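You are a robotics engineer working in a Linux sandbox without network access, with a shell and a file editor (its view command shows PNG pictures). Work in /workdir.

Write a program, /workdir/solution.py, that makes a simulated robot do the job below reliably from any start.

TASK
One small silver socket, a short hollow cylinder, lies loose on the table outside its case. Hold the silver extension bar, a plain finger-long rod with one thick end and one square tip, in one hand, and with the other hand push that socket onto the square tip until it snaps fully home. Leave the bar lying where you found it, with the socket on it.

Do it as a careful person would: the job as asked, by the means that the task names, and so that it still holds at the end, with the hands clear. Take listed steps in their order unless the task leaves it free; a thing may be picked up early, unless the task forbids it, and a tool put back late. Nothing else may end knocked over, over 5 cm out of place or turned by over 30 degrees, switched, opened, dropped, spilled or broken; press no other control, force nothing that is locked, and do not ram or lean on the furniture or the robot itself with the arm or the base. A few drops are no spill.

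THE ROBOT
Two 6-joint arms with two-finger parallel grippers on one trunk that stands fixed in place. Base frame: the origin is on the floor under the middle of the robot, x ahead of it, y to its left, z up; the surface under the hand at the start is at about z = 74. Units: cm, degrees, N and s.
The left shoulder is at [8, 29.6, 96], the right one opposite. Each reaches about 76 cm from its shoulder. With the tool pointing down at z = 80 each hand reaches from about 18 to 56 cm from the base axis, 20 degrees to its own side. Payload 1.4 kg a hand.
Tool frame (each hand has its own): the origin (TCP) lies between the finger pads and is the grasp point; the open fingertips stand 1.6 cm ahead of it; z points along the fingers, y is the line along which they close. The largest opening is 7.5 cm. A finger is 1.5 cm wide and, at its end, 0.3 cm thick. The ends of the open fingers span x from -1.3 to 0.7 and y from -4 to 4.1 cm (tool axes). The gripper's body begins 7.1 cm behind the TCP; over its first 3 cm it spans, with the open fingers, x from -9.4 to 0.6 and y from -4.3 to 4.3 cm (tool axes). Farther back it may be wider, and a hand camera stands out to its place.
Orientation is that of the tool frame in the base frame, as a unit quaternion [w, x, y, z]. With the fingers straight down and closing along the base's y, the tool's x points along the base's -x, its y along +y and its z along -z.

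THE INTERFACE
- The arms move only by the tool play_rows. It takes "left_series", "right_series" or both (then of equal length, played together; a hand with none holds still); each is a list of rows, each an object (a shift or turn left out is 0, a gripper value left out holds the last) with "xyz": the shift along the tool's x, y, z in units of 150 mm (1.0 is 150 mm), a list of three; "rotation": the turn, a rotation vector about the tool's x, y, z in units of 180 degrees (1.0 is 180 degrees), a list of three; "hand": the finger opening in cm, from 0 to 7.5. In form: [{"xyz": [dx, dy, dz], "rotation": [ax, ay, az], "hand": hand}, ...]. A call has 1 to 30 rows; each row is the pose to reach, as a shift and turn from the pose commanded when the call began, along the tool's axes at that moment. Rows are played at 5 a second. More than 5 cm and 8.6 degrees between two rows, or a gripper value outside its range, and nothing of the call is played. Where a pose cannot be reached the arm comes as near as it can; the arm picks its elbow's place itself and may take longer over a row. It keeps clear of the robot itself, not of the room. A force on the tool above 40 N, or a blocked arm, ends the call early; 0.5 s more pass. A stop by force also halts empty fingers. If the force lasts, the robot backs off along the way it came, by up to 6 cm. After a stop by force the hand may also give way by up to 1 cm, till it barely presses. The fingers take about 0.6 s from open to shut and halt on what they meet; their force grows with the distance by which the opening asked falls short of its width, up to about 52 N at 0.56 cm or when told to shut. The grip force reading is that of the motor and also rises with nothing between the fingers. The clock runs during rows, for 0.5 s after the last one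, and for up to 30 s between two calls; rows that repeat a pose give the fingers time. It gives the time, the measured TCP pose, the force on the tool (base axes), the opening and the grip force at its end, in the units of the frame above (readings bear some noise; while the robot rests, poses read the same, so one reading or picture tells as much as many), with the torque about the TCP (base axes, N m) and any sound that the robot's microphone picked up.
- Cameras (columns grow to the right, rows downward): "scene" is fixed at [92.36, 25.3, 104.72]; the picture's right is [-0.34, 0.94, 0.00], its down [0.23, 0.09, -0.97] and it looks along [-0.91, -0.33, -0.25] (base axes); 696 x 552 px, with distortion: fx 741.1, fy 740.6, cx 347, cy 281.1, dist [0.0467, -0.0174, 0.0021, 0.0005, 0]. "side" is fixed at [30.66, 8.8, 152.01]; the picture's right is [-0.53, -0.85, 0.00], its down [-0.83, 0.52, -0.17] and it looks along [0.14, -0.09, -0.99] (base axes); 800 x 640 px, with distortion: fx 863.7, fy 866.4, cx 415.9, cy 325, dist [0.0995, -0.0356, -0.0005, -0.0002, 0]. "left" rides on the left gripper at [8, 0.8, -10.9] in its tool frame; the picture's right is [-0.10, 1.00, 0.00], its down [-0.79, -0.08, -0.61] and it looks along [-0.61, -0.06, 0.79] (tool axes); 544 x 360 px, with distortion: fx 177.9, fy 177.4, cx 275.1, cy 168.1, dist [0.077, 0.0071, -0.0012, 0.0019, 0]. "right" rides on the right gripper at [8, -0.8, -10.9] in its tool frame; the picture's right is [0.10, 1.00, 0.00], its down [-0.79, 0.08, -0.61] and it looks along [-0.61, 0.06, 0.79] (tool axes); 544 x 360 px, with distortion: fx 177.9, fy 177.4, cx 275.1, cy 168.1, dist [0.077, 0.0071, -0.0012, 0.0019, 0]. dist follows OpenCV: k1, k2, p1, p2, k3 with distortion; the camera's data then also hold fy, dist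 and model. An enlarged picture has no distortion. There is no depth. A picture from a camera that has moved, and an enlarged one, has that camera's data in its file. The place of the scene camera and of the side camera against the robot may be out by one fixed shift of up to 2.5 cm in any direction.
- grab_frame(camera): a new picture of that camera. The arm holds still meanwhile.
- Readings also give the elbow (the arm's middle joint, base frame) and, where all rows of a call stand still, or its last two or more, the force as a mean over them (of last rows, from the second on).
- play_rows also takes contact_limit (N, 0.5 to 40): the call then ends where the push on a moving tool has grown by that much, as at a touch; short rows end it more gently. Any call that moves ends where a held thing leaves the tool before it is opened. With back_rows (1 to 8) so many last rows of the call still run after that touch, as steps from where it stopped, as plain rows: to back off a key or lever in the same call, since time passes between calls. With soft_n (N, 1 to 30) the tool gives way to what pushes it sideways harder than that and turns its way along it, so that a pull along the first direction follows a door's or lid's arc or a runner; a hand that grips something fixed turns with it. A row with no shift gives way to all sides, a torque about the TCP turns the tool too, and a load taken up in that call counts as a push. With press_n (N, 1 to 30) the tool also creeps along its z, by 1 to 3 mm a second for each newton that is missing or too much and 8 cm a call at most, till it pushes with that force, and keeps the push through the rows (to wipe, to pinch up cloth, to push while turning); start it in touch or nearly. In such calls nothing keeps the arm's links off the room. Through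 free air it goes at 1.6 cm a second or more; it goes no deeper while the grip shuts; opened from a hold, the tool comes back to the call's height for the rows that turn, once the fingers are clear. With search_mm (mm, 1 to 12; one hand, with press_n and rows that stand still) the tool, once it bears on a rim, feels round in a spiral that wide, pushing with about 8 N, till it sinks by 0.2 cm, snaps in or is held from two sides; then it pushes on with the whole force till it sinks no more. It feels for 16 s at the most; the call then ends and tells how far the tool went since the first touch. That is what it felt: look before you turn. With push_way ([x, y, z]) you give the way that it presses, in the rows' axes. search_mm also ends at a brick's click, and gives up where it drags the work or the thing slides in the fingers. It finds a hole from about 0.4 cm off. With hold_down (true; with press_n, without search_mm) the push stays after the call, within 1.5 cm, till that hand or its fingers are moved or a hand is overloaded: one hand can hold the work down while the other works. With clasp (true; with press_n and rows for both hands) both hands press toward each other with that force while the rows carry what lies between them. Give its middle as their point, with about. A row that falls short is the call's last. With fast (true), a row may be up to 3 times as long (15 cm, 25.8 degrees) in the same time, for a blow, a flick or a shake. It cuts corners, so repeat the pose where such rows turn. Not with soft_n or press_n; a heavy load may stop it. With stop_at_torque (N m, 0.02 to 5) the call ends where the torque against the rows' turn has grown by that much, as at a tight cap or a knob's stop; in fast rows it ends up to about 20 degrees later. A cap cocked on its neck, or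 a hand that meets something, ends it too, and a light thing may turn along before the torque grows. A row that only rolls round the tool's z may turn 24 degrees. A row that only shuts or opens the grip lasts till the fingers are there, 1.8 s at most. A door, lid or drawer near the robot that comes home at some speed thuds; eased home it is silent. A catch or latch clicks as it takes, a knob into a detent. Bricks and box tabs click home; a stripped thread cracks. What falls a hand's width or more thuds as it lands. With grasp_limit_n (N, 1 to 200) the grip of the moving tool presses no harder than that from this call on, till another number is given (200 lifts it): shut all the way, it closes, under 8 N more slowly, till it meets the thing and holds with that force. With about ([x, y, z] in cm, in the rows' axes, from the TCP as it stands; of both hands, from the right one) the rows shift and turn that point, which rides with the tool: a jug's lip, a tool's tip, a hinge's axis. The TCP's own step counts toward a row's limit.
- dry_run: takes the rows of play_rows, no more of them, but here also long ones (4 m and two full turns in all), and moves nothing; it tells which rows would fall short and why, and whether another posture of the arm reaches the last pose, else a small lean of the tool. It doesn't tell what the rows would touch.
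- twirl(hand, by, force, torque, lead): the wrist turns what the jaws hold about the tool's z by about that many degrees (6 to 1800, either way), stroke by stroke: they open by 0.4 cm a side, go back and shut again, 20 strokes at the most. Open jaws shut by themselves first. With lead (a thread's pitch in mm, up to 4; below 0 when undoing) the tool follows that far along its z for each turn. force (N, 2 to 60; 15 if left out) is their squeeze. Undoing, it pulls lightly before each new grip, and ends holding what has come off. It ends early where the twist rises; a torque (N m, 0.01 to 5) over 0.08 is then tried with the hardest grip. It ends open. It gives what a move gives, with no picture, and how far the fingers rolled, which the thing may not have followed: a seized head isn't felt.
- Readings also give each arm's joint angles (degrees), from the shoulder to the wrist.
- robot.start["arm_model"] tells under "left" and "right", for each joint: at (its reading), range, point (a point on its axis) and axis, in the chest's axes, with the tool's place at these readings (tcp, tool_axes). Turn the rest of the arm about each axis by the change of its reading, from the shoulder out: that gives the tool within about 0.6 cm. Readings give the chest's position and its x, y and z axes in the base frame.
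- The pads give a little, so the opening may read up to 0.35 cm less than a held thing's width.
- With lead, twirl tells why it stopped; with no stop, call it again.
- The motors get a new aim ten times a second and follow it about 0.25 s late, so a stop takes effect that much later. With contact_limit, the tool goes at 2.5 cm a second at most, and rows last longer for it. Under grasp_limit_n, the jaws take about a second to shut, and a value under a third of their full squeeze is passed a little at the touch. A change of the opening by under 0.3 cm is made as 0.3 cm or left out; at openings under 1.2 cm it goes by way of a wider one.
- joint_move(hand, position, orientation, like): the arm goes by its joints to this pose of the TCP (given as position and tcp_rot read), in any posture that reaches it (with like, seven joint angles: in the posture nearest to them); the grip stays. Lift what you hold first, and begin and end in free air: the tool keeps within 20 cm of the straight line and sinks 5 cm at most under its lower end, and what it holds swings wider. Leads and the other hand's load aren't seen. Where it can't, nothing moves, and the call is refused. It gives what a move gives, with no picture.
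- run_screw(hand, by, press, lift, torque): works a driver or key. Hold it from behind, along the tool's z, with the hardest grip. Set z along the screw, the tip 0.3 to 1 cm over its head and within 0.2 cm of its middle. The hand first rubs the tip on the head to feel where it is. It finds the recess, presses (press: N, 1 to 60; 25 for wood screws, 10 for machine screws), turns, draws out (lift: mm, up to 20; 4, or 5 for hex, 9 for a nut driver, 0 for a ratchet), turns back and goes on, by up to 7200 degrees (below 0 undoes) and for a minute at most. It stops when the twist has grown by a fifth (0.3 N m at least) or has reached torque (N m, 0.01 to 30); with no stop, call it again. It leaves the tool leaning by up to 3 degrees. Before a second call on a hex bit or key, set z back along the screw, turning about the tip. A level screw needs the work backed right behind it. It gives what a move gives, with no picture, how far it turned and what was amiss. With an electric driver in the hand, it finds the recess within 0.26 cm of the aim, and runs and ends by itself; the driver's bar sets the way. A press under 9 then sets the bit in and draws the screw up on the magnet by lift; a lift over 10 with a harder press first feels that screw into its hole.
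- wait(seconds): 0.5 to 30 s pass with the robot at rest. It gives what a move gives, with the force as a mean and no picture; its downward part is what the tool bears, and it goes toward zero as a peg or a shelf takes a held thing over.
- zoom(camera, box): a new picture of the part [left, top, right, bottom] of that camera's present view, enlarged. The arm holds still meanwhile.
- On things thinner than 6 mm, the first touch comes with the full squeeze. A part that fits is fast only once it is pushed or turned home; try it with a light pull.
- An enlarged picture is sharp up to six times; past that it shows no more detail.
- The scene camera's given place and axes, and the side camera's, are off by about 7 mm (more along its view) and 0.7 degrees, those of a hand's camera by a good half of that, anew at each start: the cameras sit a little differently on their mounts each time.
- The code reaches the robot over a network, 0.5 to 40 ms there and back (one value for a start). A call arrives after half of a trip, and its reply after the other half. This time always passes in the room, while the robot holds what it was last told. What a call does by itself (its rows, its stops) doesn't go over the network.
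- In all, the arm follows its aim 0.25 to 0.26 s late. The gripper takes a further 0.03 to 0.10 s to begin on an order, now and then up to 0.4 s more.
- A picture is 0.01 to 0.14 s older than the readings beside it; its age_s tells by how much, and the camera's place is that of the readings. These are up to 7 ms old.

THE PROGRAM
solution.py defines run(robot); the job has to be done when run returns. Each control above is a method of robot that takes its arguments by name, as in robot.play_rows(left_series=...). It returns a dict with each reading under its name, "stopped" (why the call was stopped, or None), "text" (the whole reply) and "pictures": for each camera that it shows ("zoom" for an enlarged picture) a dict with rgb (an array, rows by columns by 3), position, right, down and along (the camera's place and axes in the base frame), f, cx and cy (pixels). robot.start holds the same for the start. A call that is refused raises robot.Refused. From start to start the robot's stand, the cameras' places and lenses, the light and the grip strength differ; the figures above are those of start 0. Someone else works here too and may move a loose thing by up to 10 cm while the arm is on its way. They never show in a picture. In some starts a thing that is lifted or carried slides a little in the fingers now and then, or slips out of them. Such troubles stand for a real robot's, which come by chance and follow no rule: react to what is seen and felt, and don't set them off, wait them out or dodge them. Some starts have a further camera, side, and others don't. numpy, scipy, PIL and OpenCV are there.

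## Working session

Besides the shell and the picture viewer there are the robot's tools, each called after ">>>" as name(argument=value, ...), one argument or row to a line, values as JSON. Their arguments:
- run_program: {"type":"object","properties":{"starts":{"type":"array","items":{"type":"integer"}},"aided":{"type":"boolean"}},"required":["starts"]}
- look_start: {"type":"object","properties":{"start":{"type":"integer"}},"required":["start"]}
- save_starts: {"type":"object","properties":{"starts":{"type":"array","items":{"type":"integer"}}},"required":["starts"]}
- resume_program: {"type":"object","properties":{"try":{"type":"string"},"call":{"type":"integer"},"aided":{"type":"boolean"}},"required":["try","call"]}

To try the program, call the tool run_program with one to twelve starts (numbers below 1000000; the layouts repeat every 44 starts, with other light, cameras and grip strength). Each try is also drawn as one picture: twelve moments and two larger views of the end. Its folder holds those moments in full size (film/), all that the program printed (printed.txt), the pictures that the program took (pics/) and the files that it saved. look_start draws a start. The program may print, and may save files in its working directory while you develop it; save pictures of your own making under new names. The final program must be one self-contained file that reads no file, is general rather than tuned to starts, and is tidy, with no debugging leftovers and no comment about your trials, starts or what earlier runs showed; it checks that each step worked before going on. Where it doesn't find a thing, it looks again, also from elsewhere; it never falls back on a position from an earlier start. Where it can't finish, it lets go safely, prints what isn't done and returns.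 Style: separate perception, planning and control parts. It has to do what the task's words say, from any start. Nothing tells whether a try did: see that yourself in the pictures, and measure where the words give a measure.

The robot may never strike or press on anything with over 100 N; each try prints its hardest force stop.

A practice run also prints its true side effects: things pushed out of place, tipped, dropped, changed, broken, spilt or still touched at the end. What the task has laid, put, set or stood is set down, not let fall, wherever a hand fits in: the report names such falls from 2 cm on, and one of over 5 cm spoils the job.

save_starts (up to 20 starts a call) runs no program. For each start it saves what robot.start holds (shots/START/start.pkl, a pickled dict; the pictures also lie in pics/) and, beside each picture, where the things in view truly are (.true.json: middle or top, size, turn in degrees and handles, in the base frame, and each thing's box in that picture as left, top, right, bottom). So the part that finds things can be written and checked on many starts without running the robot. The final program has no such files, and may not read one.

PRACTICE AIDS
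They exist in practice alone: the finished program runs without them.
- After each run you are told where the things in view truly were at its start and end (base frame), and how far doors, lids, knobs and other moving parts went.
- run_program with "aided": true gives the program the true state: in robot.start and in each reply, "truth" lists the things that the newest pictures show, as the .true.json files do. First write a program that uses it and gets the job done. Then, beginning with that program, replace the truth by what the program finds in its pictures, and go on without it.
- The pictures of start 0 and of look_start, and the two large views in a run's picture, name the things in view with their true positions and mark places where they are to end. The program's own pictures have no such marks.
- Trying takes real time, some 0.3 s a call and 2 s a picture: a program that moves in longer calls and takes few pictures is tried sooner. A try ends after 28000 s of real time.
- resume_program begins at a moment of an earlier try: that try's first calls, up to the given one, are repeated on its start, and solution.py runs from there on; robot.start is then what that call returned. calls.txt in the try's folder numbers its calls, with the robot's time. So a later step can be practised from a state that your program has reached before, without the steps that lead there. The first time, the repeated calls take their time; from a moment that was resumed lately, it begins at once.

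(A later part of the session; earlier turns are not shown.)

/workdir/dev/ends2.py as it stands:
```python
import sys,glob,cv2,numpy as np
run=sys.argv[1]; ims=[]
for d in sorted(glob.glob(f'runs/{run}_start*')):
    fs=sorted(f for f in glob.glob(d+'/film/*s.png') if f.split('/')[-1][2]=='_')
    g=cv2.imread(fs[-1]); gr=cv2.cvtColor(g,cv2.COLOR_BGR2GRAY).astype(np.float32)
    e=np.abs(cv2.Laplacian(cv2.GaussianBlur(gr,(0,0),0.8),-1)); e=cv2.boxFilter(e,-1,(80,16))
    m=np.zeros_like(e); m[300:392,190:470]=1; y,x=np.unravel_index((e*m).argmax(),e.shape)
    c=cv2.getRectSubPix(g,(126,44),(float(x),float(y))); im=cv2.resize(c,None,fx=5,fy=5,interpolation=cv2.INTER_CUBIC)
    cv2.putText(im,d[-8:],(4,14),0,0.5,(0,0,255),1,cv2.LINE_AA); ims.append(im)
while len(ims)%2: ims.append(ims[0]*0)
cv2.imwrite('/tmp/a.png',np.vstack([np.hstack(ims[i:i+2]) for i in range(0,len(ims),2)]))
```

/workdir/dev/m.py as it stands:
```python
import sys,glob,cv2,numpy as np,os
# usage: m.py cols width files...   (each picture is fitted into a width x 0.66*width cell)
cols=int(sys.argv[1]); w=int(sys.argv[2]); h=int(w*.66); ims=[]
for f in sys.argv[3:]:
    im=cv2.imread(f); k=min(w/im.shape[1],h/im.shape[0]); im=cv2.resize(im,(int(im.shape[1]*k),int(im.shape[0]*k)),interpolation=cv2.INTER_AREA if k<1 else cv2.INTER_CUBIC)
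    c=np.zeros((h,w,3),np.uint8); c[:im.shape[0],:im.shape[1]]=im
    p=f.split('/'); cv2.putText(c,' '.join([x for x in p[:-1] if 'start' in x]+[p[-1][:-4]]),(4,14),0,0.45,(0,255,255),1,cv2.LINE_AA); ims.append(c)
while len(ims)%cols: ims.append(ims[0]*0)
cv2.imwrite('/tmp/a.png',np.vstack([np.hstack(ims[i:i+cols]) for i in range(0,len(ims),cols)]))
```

View /tmp/a.png

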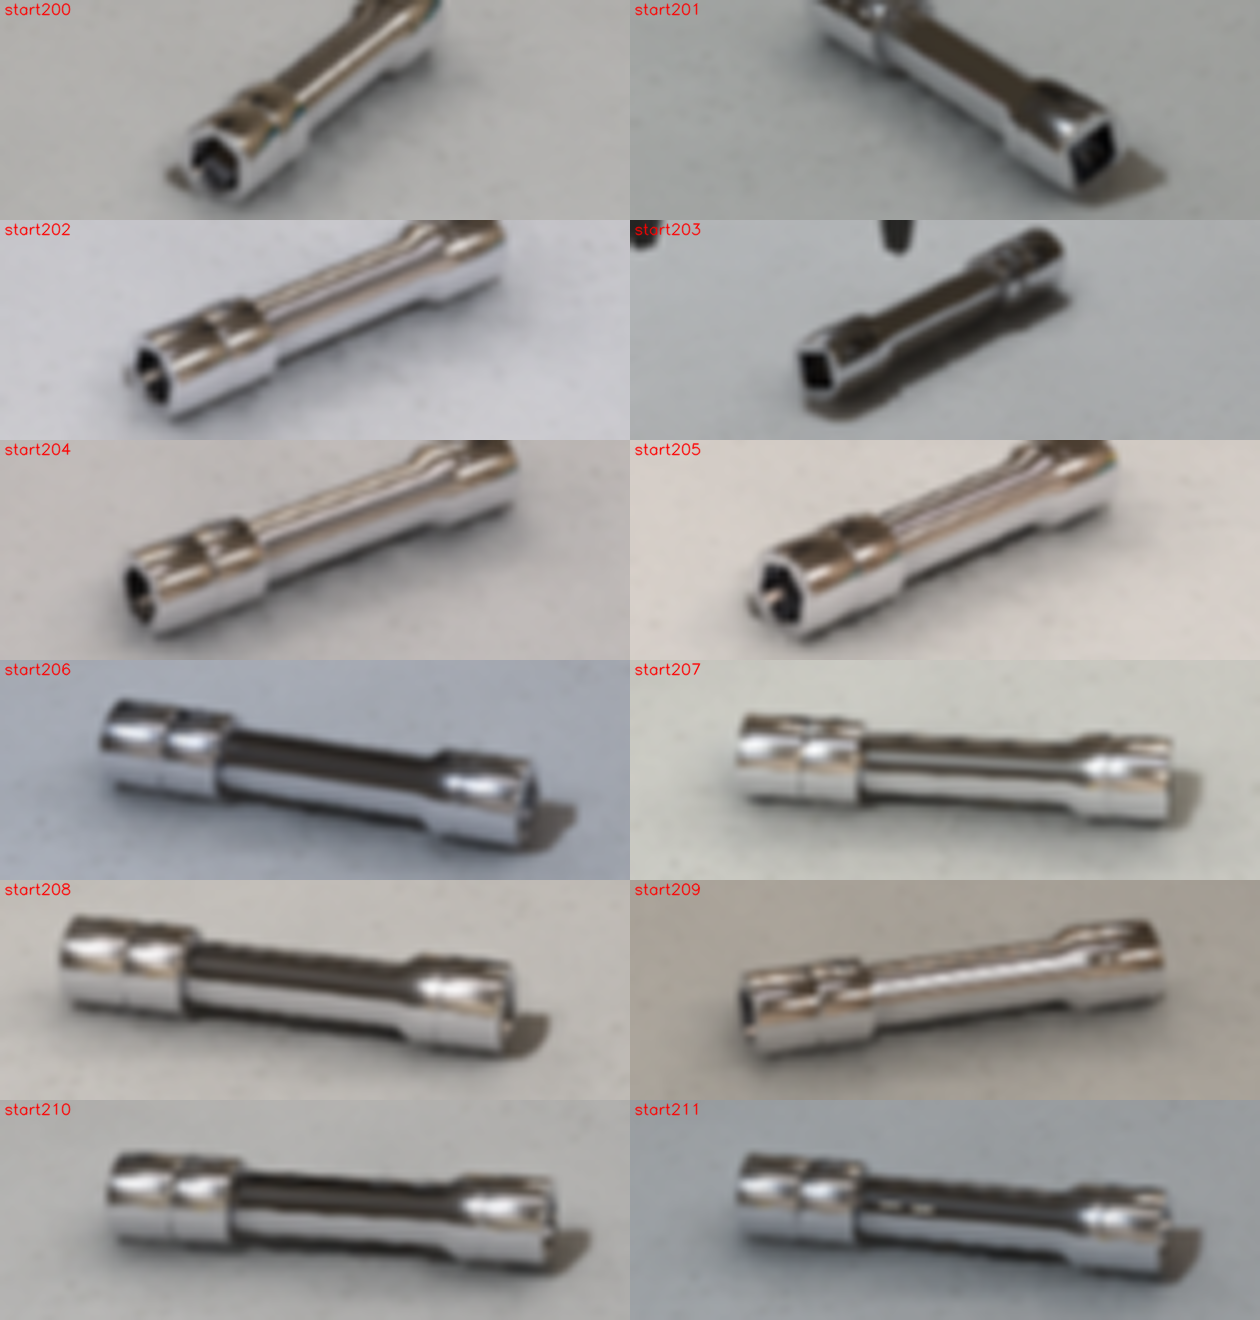

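>>> run_program(
  starts=[5310,5311,5312,5313,77014,77015,77016,77017,403218,403219,403220,403221],
  aided=false,
)

```text
start 5310: the program ran to its end; ended at 204 s after 149 calls; force stops 0; side effects: none; picture: runs/050_start5310/film.png
truly, at the start (base frame, cm): extension bar middle [53.0, -3.8, 74.7], turned 0.0 degrees; 10 mm socket middle [49.7, -10.0, 74.8], turned -90.0 degrees; 2.1 mm hex key middle [59.8, -24.6, 74.4], turned -170.0 degrees; 3 mm hex key middle [61.7, -20.9, 75.7], turned -74.0 degrees; 2.5 mm hex key middle [61.7, -21.5, 75.7], turned -74.0 degrees; 2.2 mm hex key middle [61.6, -22.0, 75.7], turned -74.0 degrees; 2 mm hex key middle [61.7, -22.2, 75.7], turned -74.0 degrees; 1.5 mm hex key middle [61.8, -22.6, 75.7], turned -74.0 degrees; 1.3 mm hex key middle [61.8, -22.9, 75.7], turned -74.0 degrees; 4 mm hex key middle [60.8, -24.0, 74.2], turned 8.0 degrees; hex key holder middle [63.0, -20.3, 74.9], turned -74.0 degrees; 6 mm hex key middle [62.8, -20.0, 75.2], turned -74.0 degrees; 4.5 mm hex key middle [62.7, -21.6, 75.2], turned -74.0 degrees; 5 mm hex key middle [62.8, -20.9, 75.2], turned -74.0 degrees; 3.5 mm hex key middle [62.8, -22.8, 75.2], turned -74.0 degrees; wall switch middle [53.7, -42.1, 75.6], turned -98.0 degrees
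truly, at the end (base frame, cm): extension bar middle [53.4, -3.8, 74.8], turned -1.0 degrees; wall switch middle [53.7, -42.1, 75.6], turned -98.0 degrees; 2.1 mm hex key middle [59.8, -24.6, 74.4], turned -170.0 degrees; 10 mm socket middle [53.4, -7.7, 74.8], turned 1.0 degrees; multimeter dial middle [63.6, 26.0, 77.9], turned to -60.0 degrees (shut -60.0, open 60.0); 4 mm hex key middle [60.8, -24.0, 74.2], turned 8.0 degrees; 1.3 mm hex key middle [61.8, -22.9, 75.7], turned -74.0 degrees; 2 mm hex key middle [61.7, -22.2, 75.7], turned -74.0 degrees; 1.5 mm hex key middle [61.8, -22.6, 75.7], turned -74.0 degrees; 2.2 mm hex key middle [61.6, -22.0, 75.7], turned -74.0 degrees; red test lead middle [57.0, -43.7, 76.5]; 2.5 mm hex key middle [61.7, -21.5, 75.7], turned -74.0 degrees; black test lead middle [56.4, -43.3, 74.7]; 3 mm hex key middle [61.7, -20.9, 75.7], turned -74.0 degrees; hex key holder middle [63.0, -20.3, 74.9], turned -74.0 degrees; 3.5 mm hex key middle [62.8, -22.8, 75.2], turned -74.0 degrees
truly, parts that move: multimeter dial turns from -60 (shut) to 60 (open) degrees: -60 at the start, -60 to -60 on the way, -60 at the end; wall switch toggle turns from -26 (shut) to 26 (open) degrees: -26 at the start, -26 to -26 on the way, -26 at the end; socket case lid turns from 0 (shut) to 165 (open) degrees: -0 at the start, -0 to -0 on the way, -0 at the end
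The socket is on the bar, and the bar lies where it was found.

start 5311: the program ran to its end; ended at 179 s after 129 calls; force stops 0; side effects: none; picture: runs/050_start5311/film.png
truly, at the start (base frame, cm): extension bar middle [53.0, 1.2, 74.7], turned 0.0 degrees; 10 mm socket middle [49.7, -5.0, 74.8], turned -90.0 degrees; 2.1 mm hex key middle [59.8, -19.6, 74.4], turned -170.0 degrees; 3 mm hex key middle [61.7, -15.9, 75.7], turned -74.0 degrees; 2.2 mm hex key middle [61.6, -17.0, 75.7], turned -74.0 degrees; 2.5 mm hex key middle [61.7, -16.5, 75.7], turned -74.0 degrees; 2 mm hex key middle [61.7, -17.2, 75.7], turned -74.0 degrees; 1.5 mm hex key middle [61.8, -17.6, 75.7], turned -74.0 degrees; 1.3 mm hex key middle [61.8, -17.9, 75.7], turned -74.0 degrees; 4 mm hex key middle [60.8, -19.0, 74.2], turned 8.0 degrees; hex key holder middle [63.0, -15.3, 74.9], turned -74.0 degrees; 4.5 mm hex key middle [62.7, -16.6, 75.2], turned -74.0 degrees; 5 mm hex key middle [62.8, -15.9, 75.2], turned -74.0 degrees; 6 mm hex key middle [62.8, -15.0, 75.2], turned -74.0 degrees; 3.5 mm hex key middle [62.8, -17.8, 75.2], turned -74.0 degrees; wall switch toggle middle [52.3, -36.4, 75.6], turned to -26.0 degrees (shut -26.0, open 26.0)
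truly, at the end (base frame, cm): extension bar middle [53.5, 0.9, 74.8], turned 2.0 degrees; wall switch toggle middle [52.3, -36.4, 75.6], turned to -26.0 degrees (shut -26.0, open 26.0); wall switch middle [53.7, -37.1, 75.6], turned -98.0 degrees; red test probe middle [54.1, -38.8, 77.3], turned 155.0 degrees; red test lead middle [57.0, -38.7, 76.5]; black test lead middle [56.4, -38.3, 74.7]; 2.1 mm hex key middle [59.8, -19.6, 74.4], turned -170.0 degrees; red lead plug middle [55.6, -42.2, 74.4], turned 146.0 degrees; spare lead with a bare end middle [60.6, -36.9, 76.7]; 4 mm hex key middle [60.8, -19.0, 74.2], turned 8.0 degrees; multimeter dial middle [63.6, 31.0, 77.9], turned to -60.0 degrees (shut -60.0, open 60.0); 1.3 mm hex key middle [61.8, -17.9, 75.7], turned -74.0 degrees; 1.5 mm hex key middle [61.8, -17.6, 75.7], turned -74.0 degrees; 2 mm hex key middle [61.7, -17.2, 75.7], turned -74.0 degrees; 2.2 mm hex key middle [61.6, -17.0, 75.7], turned -74.0 degrees; 2.5 mm hex key middle [61.7, -16.5, 75.7], turned -74.0 degrees
truly, parts that move: wall switch toggle turns from -26 (shut) to 26 (open) degrees: -26 at the start, -26 to -26 on the way, -26 at the end; multimeter dial turns from -60 (shut) to 60 (open) degrees: -60 at the start, -60 to -60 on the way, -60 at the end; socket case lid turns from 0 (shut) to 165 (open) degrees: -0 at the start, -0 to -0 on the way, -0 at the end
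The socket is on the bar, and the bar lies where it was found.

start 5312: the program ran to its end; ended at 196 s after 137 calls; force stops 0; side effects: none; picture: runs/050_start5312/film.png
truly, at the start (base frame, cm): extension bar middle [48.0, 1.2, 74.7], turned 0.0 degrees; 10 mm socket middle [44.7, -5.0, 74.8], turned -90.0 degrees; multimeter dial middle [58.6, 31.0, 77.9], turned to -60.0 degrees (shut -60.0, open 60.0); multimeter middle [60.0, 31.0, 75.7], turned -90.0 degrees; 2.1 mm hex key middle [54.8, -19.6, 74.4], turned -170.0 degrees; 3 mm hex key middle [56.7, -15.9, 75.7], turned -74.0 degrees; 2.5 mm hex key middle [56.7, -16.5, 75.7], turned -74.0 degrees; 2.2 mm hex key middle [56.6, -17.0, 75.7], turned -74.0 degrees; 2 mm hex key middle [56.7, -17.2, 75.7], turned -74.0 degrees; 1.5 mm hex key middle [56.8, -17.6, 75.7], turned -74.0 degrees; 1.3 mm hex key middle [56.8, -17.9, 75.7], turned -74.0 degrees; hex key holder middle [58.0, -15.3, 74.9], turned -74.0 degrees; 6 mm hex key middle [57.8, -15.0, 75.2], turned -74.0 degrees; 4 mm hex key middle [55.8, -19.0, 74.2], turned 8.0 degrees; 5 mm hex key middle [57.8, -15.9, 75.2], turned -74.0 degrees; 4.5 mm hex key middle [57.7, -16.6, 75.2], turned -74.0 degrees
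truly, at the end (base frame, cm): extension bar middle [48.1, 1.2, 74.8], turned 1.0 degrees; wall switch toggle middle [47.3, -36.4, 75.6], turned to -26.0 degrees (shut -26.0, open 26.0); wall switch middle [48.7, -37.1, 75.6], turned -98.0 degrees; red test probe middle [49.1, -38.8, 77.3], turned 155.0 degrees; red test lead middle [52.0, -38.7, 76.5]; black test lead middle [51.4, -38.3, 74.7]; 2.1 mm hex key middle [54.8, -19.6, 74.4], turned -170.0 degrees; spare lead with a bare end middle [55.6, -36.9, 76.7]; multimeter dial middle [58.6, 31.0, 77.9], turned to -60.0 degrees (shut -60.0, open 60.0); 4 mm hex key middle [55.8, -19.0, 74.2], turned 8.0 degrees; 1.3 mm hex key middle [56.8, -17.9, 75.7], turned -74.0 degrees; 1.5 mm hex key middle [56.8, -17.6, 75.7], turned -74.0 degrees; 2 mm hex key middle [56.7, -17.2, 75.7], turned -74.0 degrees; 2.2 mm hex key middle [56.6, -17.0, 75.7], turned -74.0 degrees; 2.5 mm hex key middle [56.7, -16.5, 75.7], turned -74.0 degrees; 3 mm hex key middle [56.7, -15.9, 75.7], turned -74.0 degrees
truly, parts that move: multimeter dial turns from -60 (shut) to 60 (open) degrees: -60 at the start, -60 to -60 on the way, -60 at the end; wall switch toggle turns from -26 (shut) to 26 (open) degrees: -26 at the start, -26 to -26 on the way, -26 at the end
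The socket is on the bar, and the bar lies where it was found.

start 5313: the program ran to its end; ended at 190 s after 133 calls; force stops 0; side effects: none; picture: runs/050_start5313/film.png
truly, at the start (base frame, cm): extension bar middle [53.0, 6.2, 74.7], turned 0.0 degrees; 10 mm socket middle [49.7, 0.0, 74.8], turned -90.0 degrees; multimeter middle [65.0, 36.0, 75.7], turned -90.0 degrees; 3 mm hex key middle [61.7, -10.9, 75.7], turned -74.0 degrees; 2.1 mm hex key middle [59.8, -14.6, 74.4], turned -170.0 degrees; 6 mm hex key middle [62.8, -10.0, 75.2], turned -74.0 degrees; 2.5 mm hex key middle [61.7, -11.5, 75.7], turned -74.0 degrees; 2.2 mm hex key middle [61.6, -12.0, 75.7], turned -74.0 degrees; 5 mm hex key middle [62.8, -10.9, 75.2], turned -74.0 degrees; 2 mm hex key middle [61.7, -12.2, 75.7], turned -74.0 degrees; hex key holder middle [63.0, -10.3, 74.9], turned -74.0 degrees; 1.5 mm hex key middle [61.8, -12.6, 75.7], turned -74.0 degrees; 1.3 mm hex key middle [61.8, -12.9, 75.7], turned -74.0 degrees; 4.5 mm hex key middle [62.7, -11.6, 75.2], turned -74.0 degrees; wall switch toggle middle [52.3, -31.4, 75.6], turned to -26.0 degrees (shut -26.0, open 26.0); 4 mm hex key middle [60.8, -14.0, 74.2], turned 8.0 degrees
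truly, at the end (base frame, cm): extension bar middle [52.6, 6.5, 74.8], turned -1.0 degrees; wall switch toggle middle [52.3, -31.4, 75.6], turned to -26.0 degrees (shut -26.0, open 26.0); red test probe middle [54.1, -33.8, 77.3], turned 155.0 degrees; wall switch middle [53.7, -32.1, 75.6], turned -98.0 degrees; red test lead middle [57.0, -33.7, 76.5]; black test lead middle [56.4, -33.3, 74.7]; red lead plug middle [55.6, -37.2, 74.4], turned 146.0 degrees; spare lead with a bare end middle [60.6, -31.9, 76.7]; 2.1 mm hex key middle [59.8, -14.6, 74.4], turned -170.0 degrees; black lead plug middle [61.9, -31.1, 74.4], turned 80.0 degrees; 10 mm socket middle [52.5, 2.6, 74.8], turned 0.0 degrees; multimeter dial middle [63.6, 36.0, 77.9], turned to -60.0 degrees (shut -60.0, open 60.0); 4 mm hex key middle [60.8, -14.0, 74.2], turned 8.0 degrees; 1.3 mm hex key middle [61.8, -12.9, 75.7], turned -74.0 degrees; black test probe middle [64.6, -30.2, 74.7], turned 71.0 degrees; 1.5 mm hex key middle [61.8, -12.6, 75.7], turned -74.0 degrees
truly, parts that move: wall switch toggle turns from -26 (shut) to 26 (open) degrees: -26 at the start, -26 to -26 on the way, -26 at the end; socket case lid turns from 0 (shut) to 165 (open) degrees: -0 at the start, -0 to -0 on the way, -0 at the end; multimeter dial turns from -60 (shut) to 60 (open) degrees: -60 at the start, -60 to -60 on the way, -60 at the end
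The socket is on the bar, and the bar lies where it was found.

start 77014: the program ran to its end; ended at 187 s after 130 calls; force stops 0; side effects: none; picture: runs/050_start77014/film.png
truly, at the start (base frame, cm): extension bar middle [53.0, -3.8, 74.7], turned 0.0 degrees; 10 mm socket middle [49.7, -10.0, 74.8], turned -90.0 degrees; 2.1 mm hex key middle [59.8, -24.6, 74.4], turned -170.0 degrees; wall switch middle [53.7, -42.1, 75.6], turned -98.0 degrees; 1.3 mm hex key middle [61.8, -22.9, 75.7], turned -74.0 degrees; 2 mm hex key middle [61.7, -22.2, 75.7], turned -74.0 degrees; 1.5 mm hex key middle [61.8, -22.6, 75.7], turned -74.0 degrees; 2.2 mm hex key middle [61.6, -22.0, 75.7], turned -74.0 degrees; 4 mm hex key middle [60.8, -24.0, 74.2], turned 8.0 degrees; 2.5 mm hex key middle [61.7, -21.5, 75.7], turned -74.0 degrees; 3 mm hex key middle [61.7, -20.9, 75.7], turned -74.0 degrees; red test probe middle [54.1, -43.8, 77.3], turned 155.0 degrees; hex key holder middle [63.0, -20.3, 74.9], turned -74.0 degrees; 3.5 mm hex key middle [62.8, -22.8, 75.2], turned -74.0 degrees; 4.5 mm hex key middle [62.7, -21.6, 75.2], turned -74.0 degrees; 5 mm hex key middle [62.8, -20.9, 75.2], turned -74.0 degrees
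truly, at the end (base frame, cm): extension bar middle [53.7, -4.1, 74.8], turned 0.0 degrees; wall switch middle [53.7, -42.1, 75.6], turned -98.0 degrees; 2.1 mm hex key middle [59.8, -24.6, 74.4], turned -170.0 degrees; red test probe middle [54.1, -43.8, 77.3], turned 155.0 degrees; 10 mm socket middle [53.7, -8.0, 74.8], turned 0.0 degrees; 4 mm hex key middle [60.8, -24.0, 74.2], turned 8.0 degrees; 1.3 mm hex key middle [61.8, -22.9, 75.7], turned -74.0 degrees; 2 mm hex key middle [61.7, -22.2, 75.7], turned -74.0 degrees; 1.5 mm hex key middle [61.8, -22.6, 75.7], turned -74.0 degrees; 2.2 mm hex key middle [61.6, -22.0, 75.7], turned -74.0 degrees; 2.5 mm hex key middle [61.7, -21.5, 75.7], turned -74.0 degrees; multimeter dial middle [63.6, 26.0, 77.9], turned to -60.0 degrees (shut -60.0, open 60.0); red test lead middle [57.0, -43.7, 76.5]; 3 mm hex key middle [61.7, -20.9, 75.7], turned -74.0 degrees; black test lead middle [56.4, -43.3, 74.7]; hex key holder middle [63.0, -20.3, 74.9], turned -74.0 degrees
truly, parts that move: wall switch toggle turns from -26 (shut) to 26 (open) degrees: -26 at the start, -26 to -26 on the way, -26 at the end; socket case lid turns from 0 (shut) to 165 (open) degrees: -0 at the start, -0 to -0 on the way, -0 at the end; multimeter dial turns from -60 (shut) to 60 (open) degrees: -60 at the start, -60 to -60 on the way, -60 at the end
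The socket is on the bar, and the bar lies where it was found.

start 77015: the program ran to its end; ended at 188 s after 135 calls; force stops 0; side effects: none; picture: runs/050_start77015/film.png
truly, at the start (base frame, cm): extension bar middle [53.0, 1.2, 74.7], turned 0.0 degrees; 10 mm socket middle [49.7, -5.0, 74.8], turned -90.0 degrees; 2.1 mm hex key middle [59.8, -19.6, 74.4], turned -170.0 degrees; 2.2 mm hex key middle [61.6, -17.0, 75.7], turned -74.0 degrees; 2 mm hex key middle [61.7, -17.2, 75.7], turned -74.0 degrees; 2.5 mm hex key middle [61.7, -16.5, 75.7], turned -74.0 degrees; 1.5 mm hex key middle [61.8, -17.6, 75.7], turned -74.0 degrees; 3 mm hex key middle [61.7, -15.9, 75.7], turned -74.0 degrees; 1.3 mm hex key middle [61.8, -17.9, 75.7], turned -74.0 degrees; wall switch toggle middle [52.3, -36.4, 75.6], turned to -26.0 degrees (shut -26.0, open 26.0); 4 mm hex key middle [60.8, -19.0, 74.2], turned 8.0 degrees; hex key holder middle [63.0, -15.3, 74.9], turned -74.0 degrees; 4.5 mm hex key middle [62.7, -16.6, 75.2], turned -74.0 degrees; 3.5 mm hex key middle [62.8, -17.8, 75.2], turned -74.0 degrees; 5 mm hex key middle [62.8, -15.9, 75.2], turned -74.0 degrees; wall switch middle [53.7, -37.1, 75.6], turned -98.0 degrees
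truly, at the end (base frame, cm): extension bar middle [53.2, 1.3, 74.8], turned -1.0 degrees; wall switch toggle middle [52.3, -36.4, 75.6], turned to -26.0 degrees (shut -26.0, open 26.0); wall switch middle [53.7, -37.1, 75.6], turned -98.0 degrees; red test probe middle [54.1, -38.8, 77.3], turned 155.0 degrees; red test lead middle [57.0, -38.7, 76.5]; black test lead middle [56.4, -38.3, 74.7]; 2.1 mm hex key middle [59.8, -19.6, 74.4], turned -170.0 degrees; spare lead with a bare end middle [60.6, -36.9, 76.7]; multimeter dial middle [63.6, 31.0, 77.9], turned to -60.0 degrees (shut -60.0, open 60.0); 4 mm hex key middle [60.8, -19.0, 74.2], turned 8.0 degrees; 1.3 mm hex key middle [61.8, -17.9, 75.7], turned -74.0 degrees; 1.5 mm hex key middle [61.8, -17.6, 75.7], turned -74.0 degrees; 2 mm hex key middle [61.7, -17.2, 75.7], turned -74.0 degrees; 2.2 mm hex key middle [61.6, -17.0, 75.7], turned -74.0 degrees; 2.5 mm hex key middle [61.7, -16.5, 75.7], turned -74.0 degrees; 3 mm hex key middle [61.7, -15.9, 75.7], turned -74.0 degrees
truly, parts that move: wall switch toggle turns from -26 (shut) to 26 (open) degrees: -26 at the start, -26 to -26 on the way, -26 at the end; multimeter dial turns from -60 (shut) to 60 (open) degrees: -60 at the start, -60 to -60 on the way, -60 at the end; socket case lid turns from 0 (shut) to 165 (open) degrees: -0 at the start, -0 to -0 on the way, -0 at the end
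The socket is on the bar, and the bar lies where it was found.

start 77016: the program ran to its end; ended at 193 s after 137 calls; force stops 0; side effects: none; picture: runs/050_start77016/film.png
truly, at the start (base frame, cm): extension bar middle [48.0, 1.2, 74.7], turned 0.0 degrees; 10 mm socket middle [44.7, -5.0, 74.8], turned -90.0 degrees; 2.1 mm hex key middle [54.8, -19.6, 74.4], turned -170.0 degrees; 3 mm hex key middle [56.7, -15.9, 75.7], turned -74.0 degrees; 2.5 mm hex key middle [56.7, -16.5, 75.7], turned -74.0 degrees; 2.2 mm hex key middle [56.6, -17.0, 75.7], turned -74.0 degrees; 2 mm hex key middle [56.7, -17.2, 75.7], turned -74.0 degrees; 1.5 mm hex key middle [56.8, -17.6, 75.7], turned -74.0 degrees; 1.3 mm hex key middle [56.8, -17.9, 75.7], turned -74.0 degrees; 4 mm hex key middle [55.8, -19.0, 74.2], turned 8.0 degrees; hex key holder middle [58.0, -15.3, 74.9], turned -74.0 degrees; 4.5 mm hex key middle [57.7, -16.6, 75.2], turned -74.0 degrees; 5 mm hex key middle [57.8, -15.9, 75.2], turned -74.0 degrees; 6 mm hex key middle [57.8, -15.0, 75.2], turned -74.0 degrees; 3.5 mm hex key middle [57.8, -17.8, 75.2], turned -74.0 degrees; wall switch toggle middle [47.3, -36.4, 75.6], turned to -26.0 degrees (shut -26.0, open 26.0)
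truly, at the end (base frame, cm): extension bar middle [48.5, 1.0, 74.8], turned 0.0 degrees; wall switch toggle middle [47.3, -36.4, 75.6], turned to -26.0 degrees (shut -26.0, open 26.0); wall switch middle [48.7, -37.1, 75.6], turned -98.0 degrees; red test probe middle [49.1, -38.8, 77.3], turned 155.0 degrees; red test lead middle [52.0, -38.7, 76.5]; black test lead middle [51.4, -38.3, 74.7]; 2.1 mm hex key middle [54.8, -19.6, 74.4], turned -170.0 degrees; multimeter dial middle [58.6, 31.0, 77.9], turned to -60.0 degrees (shut -60.0, open 60.0); spare lead with a bare end middle [55.6, -36.9, 76.7]; 4 mm hex key middle [55.8, -19.0, 74.2], turned 8.0 degrees; 1.3 mm hex key middle [56.8, -17.9, 75.7], turned -74.0 degrees; 1.5 mm hex key middle [56.8, -17.6, 75.7], turned -74.0 degrees; 2 mm hex key middle [56.7, -17.2, 75.7], turned -74.0 degrees; 2.2 mm hex key middle [56.6, -17.0, 75.7], turned -74.0 degrees; 2.5 mm hex key middle [56.7, -16.5, 75.7], turned -74.0 degrees; 3 mm hex key middle [56.7, -15.9, 75.7], turned -74.0 degrees
truly, parts that move: wall switch toggle turns from -26 (shut) to 26 (open) degrees: -26 at the start, -26 to -26 on the way, -26 at the end; multimeter dial turns from -60 (shut) to 60 (open) degrees: -60 at the start, -60 to -60 on the way, -60 at the end
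The socket is on the bar, and the bar lies where it was found.

start 77017: the program ran to its end; ended at 199 s after 141 calls; force stops 0; side effects: none; picture: runs/050_start77017/film.png
truly, at the start (base frame, cm): extension bar middle [53.0, 6.2, 74.7], turned 0.0 degrees; 10 mm socket middle [49.7, 0.0, 74.8], turned -90.0 degrees; multimeter dial middle [63.6, 36.0, 77.9], turned to -60.0 degrees (shut -60.0, open 60.0); multimeter middle [65.0, 36.0, 75.7], turned -90.0 degrees; 2.1 mm hex key middle [59.8, -14.6, 74.4], turned -170.0 degrees; 2.2 mm hex key middle [61.6, -12.0, 75.7], turned -74.0 degrees; 3 mm hex key middle [61.7, -10.9, 75.7], turned -74.0 degrees; 2 mm hex key middle [61.7, -12.2, 75.7], turned -74.0 degrees; 2.5 mm hex key middle [61.7, -11.5, 75.7], turned -74.0 degrees; 1.5 mm hex key middle [61.8, -12.6, 75.7], turned -74.0 degrees; 1.3 mm hex key middle [61.8, -12.9, 75.7], turned -74.0 degrees; wall switch middle [53.7, -32.1, 75.6], turned -98.0 degrees; 4 mm hex key middle [60.8, -14.0, 74.2], turned 8.0 degrees; red test probe middle [54.1, -33.8, 77.3], turned 155.0 degrees; hex key holder middle [63.0, -10.3, 74.9], turned -74.0 degrees; 4.5 mm hex key middle [62.7, -11.6, 75.2], turned -74.0 degrees
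truly, at the end (base frame, cm): extension bar middle [52.9, 6.2, 74.8], turned 0.0 degrees; wall switch toggle middle [52.3, -31.4, 75.6], turned to -26.0 degrees (shut -26.0, open 26.0); red test probe middle [54.1, -33.8, 77.3], turned 155.0 degrees; wall switch middle [53.7, -32.1, 75.6], turned -98.0 degrees; red test lead middle [57.0, -33.7, 76.5]; black test lead middle [56.4, -33.3, 74.7]; red lead plug middle [55.6, -37.2, 74.4], turned 146.0 degrees; spare lead with a bare end middle [60.6, -31.9, 76.7]; 2.1 mm hex key middle [59.8, -14.6, 74.4], turned -170.0 degrees; black lead plug middle [61.9, -31.1, 74.4], turned 80.0 degrees; 4 mm hex key middle [60.8, -14.0, 74.2], turned 8.0 degrees; multimeter dial middle [63.6, 36.0, 77.9], turned to -60.0 degrees (shut -60.0, open 60.0); 10 mm socket middle [52.9, 2.3, 74.8], turned 179.0 degrees; black test probe middle [64.6, -30.2, 74.7], turned 71.0 degrees; 1.3 mm hex key middle [61.8, -12.9, 75.7], turned -74.0 degrees; 1.5 mm hex key middle [61.8, -12.6, 75.7], turned -74.0 degrees
truly, parts that move: multimeter dial turns from -60 (shut) to 60 (open) degrees: -60 at the start, -60 to -60 on the way, -60 at the end; wall switch toggle turns from -26 (shut) to 26 (open) degrees: -26 at the start, -26 to -26 on the way, -26 at the end; socket case lid turns from 0 (shut) to 165 (open) degrees: -0 at the start, -0 to -0 on the way, -0 at the end
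The socket is on the bar, and the bar lies where it was found.

start 403218: the program ran to its end; ended at 194 s after 133 calls; force stops 0; side effects: none; picture: runs/050_start403218/film.png
truly, at the start (base frame, cm): extension bar middle [53.0, -3.8, 74.7], turned 0.0 degrees; 10 mm socket middle [49.7, -10.0, 74.8], turned -90.0 degrees; multimeter dial middle [63.6, 26.0, 77.9], turned to -60.0 degrees (shut -60.0, open 60.0); multimeter middle [65.0, 26.0, 75.7], turned -90.0 degrees; 2.1 mm hex key middle [59.8, -24.6, 74.4], turned -170.0 degrees; 3 mm hex key middle [61.7, -20.9, 75.7], turned -74.0 degrees; 2.5 mm hex key middle [61.7, -21.5, 75.7], turned -74.0 degrees; 2.2 mm hex key middle [61.6, -22.0, 75.7], turned -74.0 degrees; 2 mm hex key middle [61.7, -22.2, 75.7], turned -74.0 degrees; 1.5 mm hex key middle [61.8, -22.6, 75.7], turned -74.0 degrees; 1.3 mm hex key middle [61.8, -22.9, 75.7], turned -74.0 degrees; 4 mm hex key middle [60.8, -24.0, 74.2], turned 8.0 degrees; hex key holder middle [63.0, -20.3, 74.9], turned -74.0 degrees; 6 mm hex key middle [62.8, -20.0, 75.2], turned -74.0 degrees; 5 mm hex key middle [62.8, -20.9, 75.2], turned -74.0 degrees; 4.5 mm hex key middle [62.7, -21.6, 75.2], turned -74.0 degrees
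truly, at the end (base frame, cm): extension bar middle [53.7, -4.1, 74.8], turned 0.0 degrees; wall switch toggle middle [52.3, -41.4, 75.6], turned to -26.0 degrees (shut -26.0, open 26.0); wall switch middle [53.7, -42.1, 75.6], turned -98.0 degrees; 2.1 mm hex key middle [59.8, -24.6, 74.4], turned -170.0 degrees; red test probe middle [54.1, -43.8, 77.3], turned 155.0 degrees; 10 mm socket middle [53.7, -8.0, 74.8], turned 1.0 degrees; 4 mm hex key middle [60.8, -24.0, 74.2], turned 8.0 degrees; 1.3 mm hex key middle [61.8, -22.9, 75.7], turned -74.0 degrees; 2 mm hex key middle [61.7, -22.2, 75.7], turned -74.0 degrees; 1.5 mm hex key middle [61.8, -22.6, 75.7], turned -74.0 degrees; 2.2 mm hex key middle [61.6, -22.0, 75.7], turned -74.0 degrees; 2.5 mm hex key middle [61.7, -21.5, 75.7], turned -74.0 degrees; red test lead middle [57.0, -43.7, 76.5]; 3 mm hex key middle [61.7, -20.9, 75.7], turned -74.0 degrees; multimeter dial middle [63.6, 26.0, 77.9], turned to -60.0 degrees (shut -60.0, open 60.0); black test lead middle [56.4, -43.3, 74.7]
truly, parts that move: multimeter dial turns from -60 (shut) to 60 (open) degrees: -60 at the start, -60 to -60 on the way, -60 at the end; wall switch toggle turns from -26 (shut) to 26 (open) degrees: -26 at the start, -26 to -26 on the way, -26 at the end; socket case lid turns from 0 (shut) to 165 (open) degrees: -0 at the start, -0 to -0 on the way, -0 at the end
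The socket is on the bar, and the bar lies where it was found.

start 403219: the program ran to its end; ended at 188 s after 131 calls; force stops 0; side effects: none; picture: runs/050_start403219/film.png
truly, at the start (base frame, cm): extension bar middle [53.0, 1.2, 74.7], turned 0.0 degrees; 10 mm socket middle [49.7, -5.0, 74.8], turned -90.0 degrees; multimeter dial middle [63.6, 31.0, 77.9], turned to -60.0 degrees (shut -60.0, open 60.0); multimeter middle [65.0, 31.0, 75.7], turned -90.0 degrees; wall switch toggle middle [52.3, -36.4, 75.6], turned to -26.0 degrees (shut -26.0, open 26.0); 3 mm hex key middle [61.7, -15.9, 75.7], turned -74.0 degrees; 2.5 mm hex key middle [61.7, -16.5, 75.7], turned -74.0 degrees; 4 mm hex key middle [60.8, -19.0, 74.2], turned 8.0 degrees; wall switch middle [53.7, -37.1, 75.6], turned -98.0 degrees; hex key holder middle [63.0, -15.3, 74.9], turned -74.0 degrees; red test probe middle [54.1, -38.8, 77.3], turned 155.0 degrees; 4.5 mm hex key middle [62.7, -16.6, 75.2], turned -74.0 degrees; 5 mm hex key middle [62.8, -15.9, 75.2], turned -74.0 degrees; 6 mm hex key middle [62.8, -15.0, 75.2], turned -74.0 degrees; red test lead middle [57.0, -38.7, 76.5]; black test lead middle [56.4, -38.3, 74.7]
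truly, at the end (base frame, cm): extension bar middle [53.6, 1.1, 74.8], turned 0.0 degrees; wall switch toggle middle [52.3, -36.4, 75.6], turned to -26.0 degrees (shut -26.0, open 26.0); wall switch middle [53.7, -37.1, 75.6], turned -98.0 degrees; red test probe middle [54.1, -38.8, 77.3], turned 155.0 degrees; red test lead middle [57.0, -38.7, 76.5]; black test lead middle [56.4, -38.3, 74.7]; 2.1 mm hex key middle [59.8, -19.6, 74.4], turned -170.0 degrees; red lead plug middle [55.6, -42.2, 74.4], turned 146.0 degrees; spare lead with a bare end middle [60.6, -36.9, 76.7]; multimeter dial middle [63.6, 31.0, 77.9], turned to -60.0 degrees (shut -60.0, open 60.0); 4 mm hex key middle [60.8, -19.0, 74.2], turned 8.0 degrees; 2.5 mm hex key middle [61.7, -16.5, 75.7], turned -74.0 degrees; 3 mm hex key middle [61.7, -15.9, 75.7], turned -74.0 degrees; 10 mm socket middle [53.6, -2.8, 74.8], turned 0.0 degrees; black lead plug middle [61.9, -36.1, 74.4], turned 80.0 degrees; multimeter middle [65.0, 31.0, 75.7], turned -90.0 degrees
truly, parts that move: multimeter dial turns from -60 (shut) to 60 (open) degrees: -60 at the start, -60 to -60 on the way, -60 at the end; wall switch toggle turns from -26 (shut) to 26 (open) degrees: -26 at the start, -26 to -26 on the way, -26 at the end; socket case lid turns from 0 (shut) to 165 (open) degrees: -0 at the start, -0 to -0 on the way, -0 at the end; socket case catch turns from 0 (shut) to 25 (open) degrees: -0 at the start, -0 to -0 on the way, -0 at the end
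The socket is on the bar, and the bar lies where it was found.

start 403220: the program ran to its end; ended at 192 s after 140 calls; force stops 0; side effects: none; picture: runs/050_start403220/film.png
truly, at the start (base frame, cm): extension bar middle [48.0, 1.3, 74.7], turned 0.0 degrees; 10 mm socket middle [44.7, -5.0, 74.8], turned -90.0 degrees; 3 mm hex key middle [56.7, -15.9, 75.7], turned -74.0 degrees; 2.5 mm hex key middle [56.7, -16.5, 75.7], turned -74.0 degrees; 2.2 mm hex key middle [56.7, -16.9, 75.7], turned -74.0 degrees; 2 mm hex key middle [56.7, -17.2, 75.7], turned -74.0 degrees; 1.5 mm hex key middle [56.8, -17.6, 75.7], turned -74.0 degrees; 1.3 mm hex key middle [56.8, -17.9, 75.7], turned -74.0 degrees; hex key holder middle [58.0, -15.3, 74.9], turned -74.0 degrees; 6 mm hex key middle [57.8, -15.0, 75.2], turned -74.0 degrees; 5 mm hex key middle [57.8, -15.9, 75.2], turned -74.0 degrees; 4.5 mm hex key middle [57.7, -16.6, 75.2], turned -74.0 degrees; 4 mm hex key middle [55.8, -19.0, 74.2], turned 8.0 degrees; 3.5 mm hex key middle [57.8, -17.8, 75.2], turned -74.0 degrees; wall switch toggle middle [47.3, -36.4, 75.6], turned to -26.0 degrees (shut -26.0, open 26.0); multimeter dial middle [58.6, 31.0, 77.9], turned to -60.0 degrees (shut -60.0, open 60.0)
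truly, at the end (base frame, cm): extension bar middle [48.3, 1.1, 74.8], turned 0.0 degrees; wall switch toggle middle [47.3, -36.4, 75.6], turned to -26.0 degrees (shut -26.0, open 26.0); wall switch middle [48.7, -37.1, 75.6], turned -98.0 degrees; red test probe middle [49.1, -38.7, 77.3], turned 155.0 degrees; red test lead middle [52.0, -38.6, 76.5]; black test lead middle [51.4, -38.3, 74.7]; 2.1 mm hex key middle [54.8, -19.6, 74.4], turned -170.0 degrees; multimeter dial middle [58.6, 31.0, 77.9], turned to -60.0 degrees (shut -60.0, open 60.0); spare lead with a bare end middle [55.6, -36.9, 76.7]; 4 mm hex key middle [55.8, -19.0, 74.2], turned 8.0 degrees; 1.3 mm hex key middle [56.8, -17.9, 75.7], turned -74.0 degrees; 1.5 mm hex key middle [56.8, -17.6, 75.7], turned -74.0 degrees; 2 mm hex key middle [56.7, -17.2, 75.7], turned -74.0 degrees; 2.2 mm hex key middle [56.7, -16.9, 75.7], turned -74.0 degrees; 2.5 mm hex key middle [56.7, -16.5, 75.7], turned -74.0 degrees; 3 mm hex key middle [56.7, -15.9, 75.7], turned -74.0 degrees
truly, parts that move: wall switch toggle turns from -26 (shut) to 26 (open) degrees: -26 at the start, -26 to -26 on the way, -26 at the end; multimeter dial turns from -60 (shut) to 60 (open) degrees: -60 at the start, -60 to -60 on the way, -60 at the end; socket case lid turns from 0 (shut) to 165 (open) degrees: -0 at the start, -0 to -0 on the way, -0 at the end
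The socket is on the bar, and the bar lies where it was found.

start 403221: the program ran to its end; ended at 197 s after 135 calls; force stops 0; side effects: none; picture: runs/050_start403221/film.png
truly, at the start (base frame, cm): extension bar middle [53.0, 6.2, 74.7], turned 0.0 degrees; 10 mm socket middle [49.7, 0.0, 74.8], turned -90.0 degrees; 2.1 mm hex key middle [59.8, -14.6, 74.4], turned -170.0 degrees; multimeter dial middle [63.6, 36.0, 77.9], turned to -60.0 degrees (shut -60.0, open 60.0); 2.2 mm hex key middle [61.6, -12.0, 75.7], turned -74.0 degrees; 3 mm hex key middle [61.7, -10.9, 75.7], turned -74.0 degrees; 2.5 mm hex key middle [61.7, -11.5, 75.7], turned -74.0 degrees; 2 mm hex key middle [61.7, -12.2, 75.7], turned -74.0 degrees; 1.5 mm hex key middle [61.8, -12.6, 75.7], turned -74.0 degrees; 1.3 mm hex key middle [61.8, -12.9, 75.7], turned -74.0 degrees; wall switch toggle middle [52.3, -31.4, 75.6], turned to -26.0 degrees (shut -26.0, open 26.0); 4 mm hex key middle [60.8, -14.0, 74.2], turned 8.0 degrees; hex key holder middle [63.0, -10.3, 74.9], turned -74.0 degrees; 4.5 mm hex key middle [62.7, -11.6, 75.2], turned -74.0 degrees; 5 mm hex key middle [62.8, -10.9, 75.2], turned -74.0 degrees; 3.5 mm hex key middle [62.8, -12.8, 75.2], turned -74.0 degrees
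truly, at the end (base frame, cm): extension bar middle [53.2, 6.0, 74.8], turned -1.0 degrees; wall switch toggle middle [52.3, -31.4, 75.6], turned to -26.0 degrees (shut -26.0, open 26.0); red test probe middle [54.1, -33.8, 77.3], turned 155.0 degrees; wall switch middle [53.7, -32.1, 75.6], turned -98.0 degrees; red test lead middle [57.0, -33.7, 76.5]; black test lead middle [56.4, -33.3, 74.7]; red lead plug middle [55.6, -37.2, 74.4], turned 146.0 degrees; spare lead with a bare end middle [60.6, -31.9, 76.7]; 2.1 mm hex key middle [59.8, -14.6, 74.4], turned -170.0 degrees; black lead plug middle [61.9, -31.1, 74.4], turned 80.0 degrees; multimeter dial middle [63.6, 36.0, 77.9], turned to -60.0 degrees (shut -60.0, open 60.0); 10 mm socket middle [53.2, 2.1, 74.8], turned 0.0 degrees; 4 mm hex key middle [60.8, -14.0, 74.2], turned 8.0 degrees; black test probe middle [64.6, -30.2, 74.7], turned 71.0 degrees; 1.3 mm hex key middle [61.8, -12.9, 75.7], turned -74.0 degrees; 1.5 mm hex key middle [61.8, -12.6, 75.7], turned -74.0 degrees
truly, parts that move: multimeter dial turns from -60 (shut) to 60 (open) degrees: -60 at the start, -60 to -60 on the way, -60 at the end; wall switch toggle turns from -26 (shut) to 26 (open) degrees: -26 at the start, -26 to -26 on the way, -26 at the end; socket case lid turns from 0 (shut) to 165 (open) degrees: -0 at the start, -0 to -0 on the way, -0 at the end
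The socket is on the bar, and the bar lies where it was found.
```

```bash
cd /workdir && sed -i 's/(126,44)/(140,84)/; s/fx=5,fy=5/fx=3,fy=3/; s/len(ims)%2/len(ims)%3/; s/ims\[i:i+2\]/ims[i:i+3]/; s/len(ims),2)/len(ims),3)/; s/d\[-8:\]/d.split("_")[1]/' dev/ends2.py && python3 dev/ends2.py 050 && cmp solution.py runs/050_start5310/solution.py && echo same
```

```text
same
```

View /tmp/a.png

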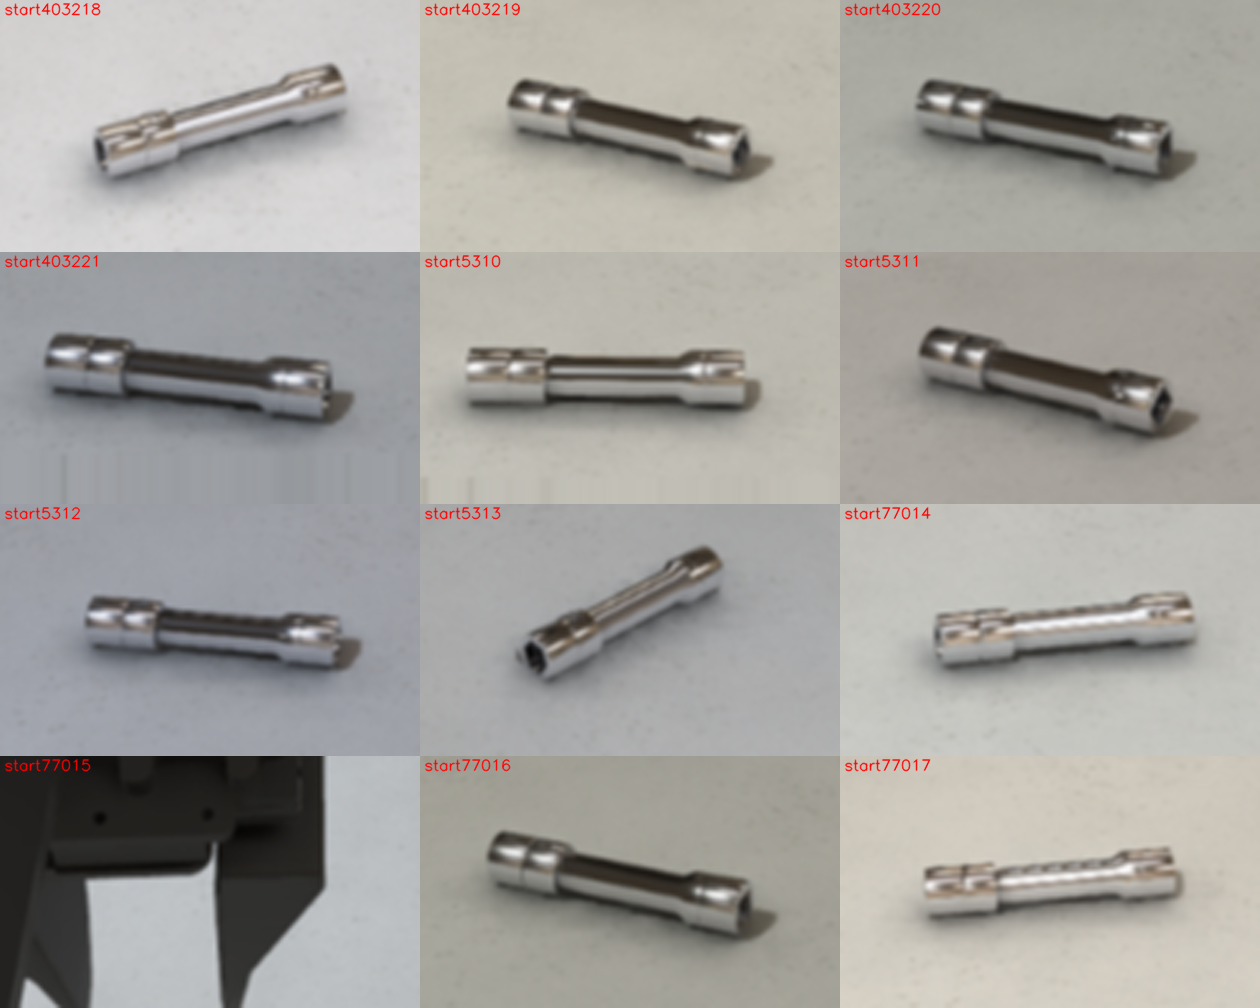

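View /workdir/runs/050_start77015/film.png

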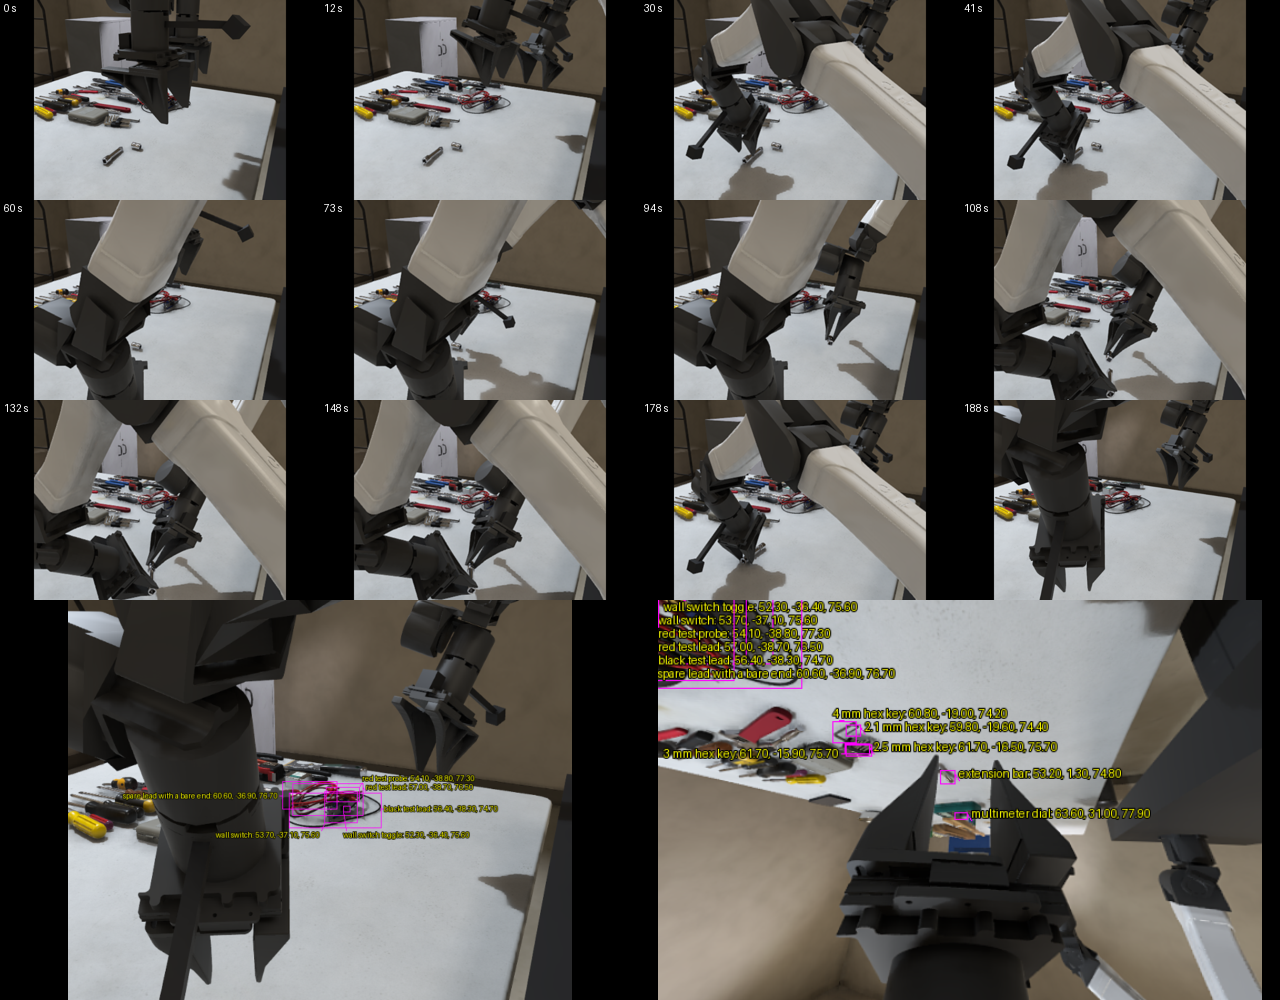

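```bash
cd /workdir && ls runs/050_start77015/film && python3 dev/m.py 2 640 $(ls runs/050_start77015/film/*.png | tail -3) $(ls runs/050_start77015/pics/*_zoom.png | tail -1) && cp /tmp/a.png /tmp/b.png
```

```text
00_0s.png
01_12s.png
02_30s.png
03_41s.png
04_60s.png
05_73s.png
06_94s.png
07_108s.png
08_132s.png
09_148s.png
10_178s.png
11_188s.png
```

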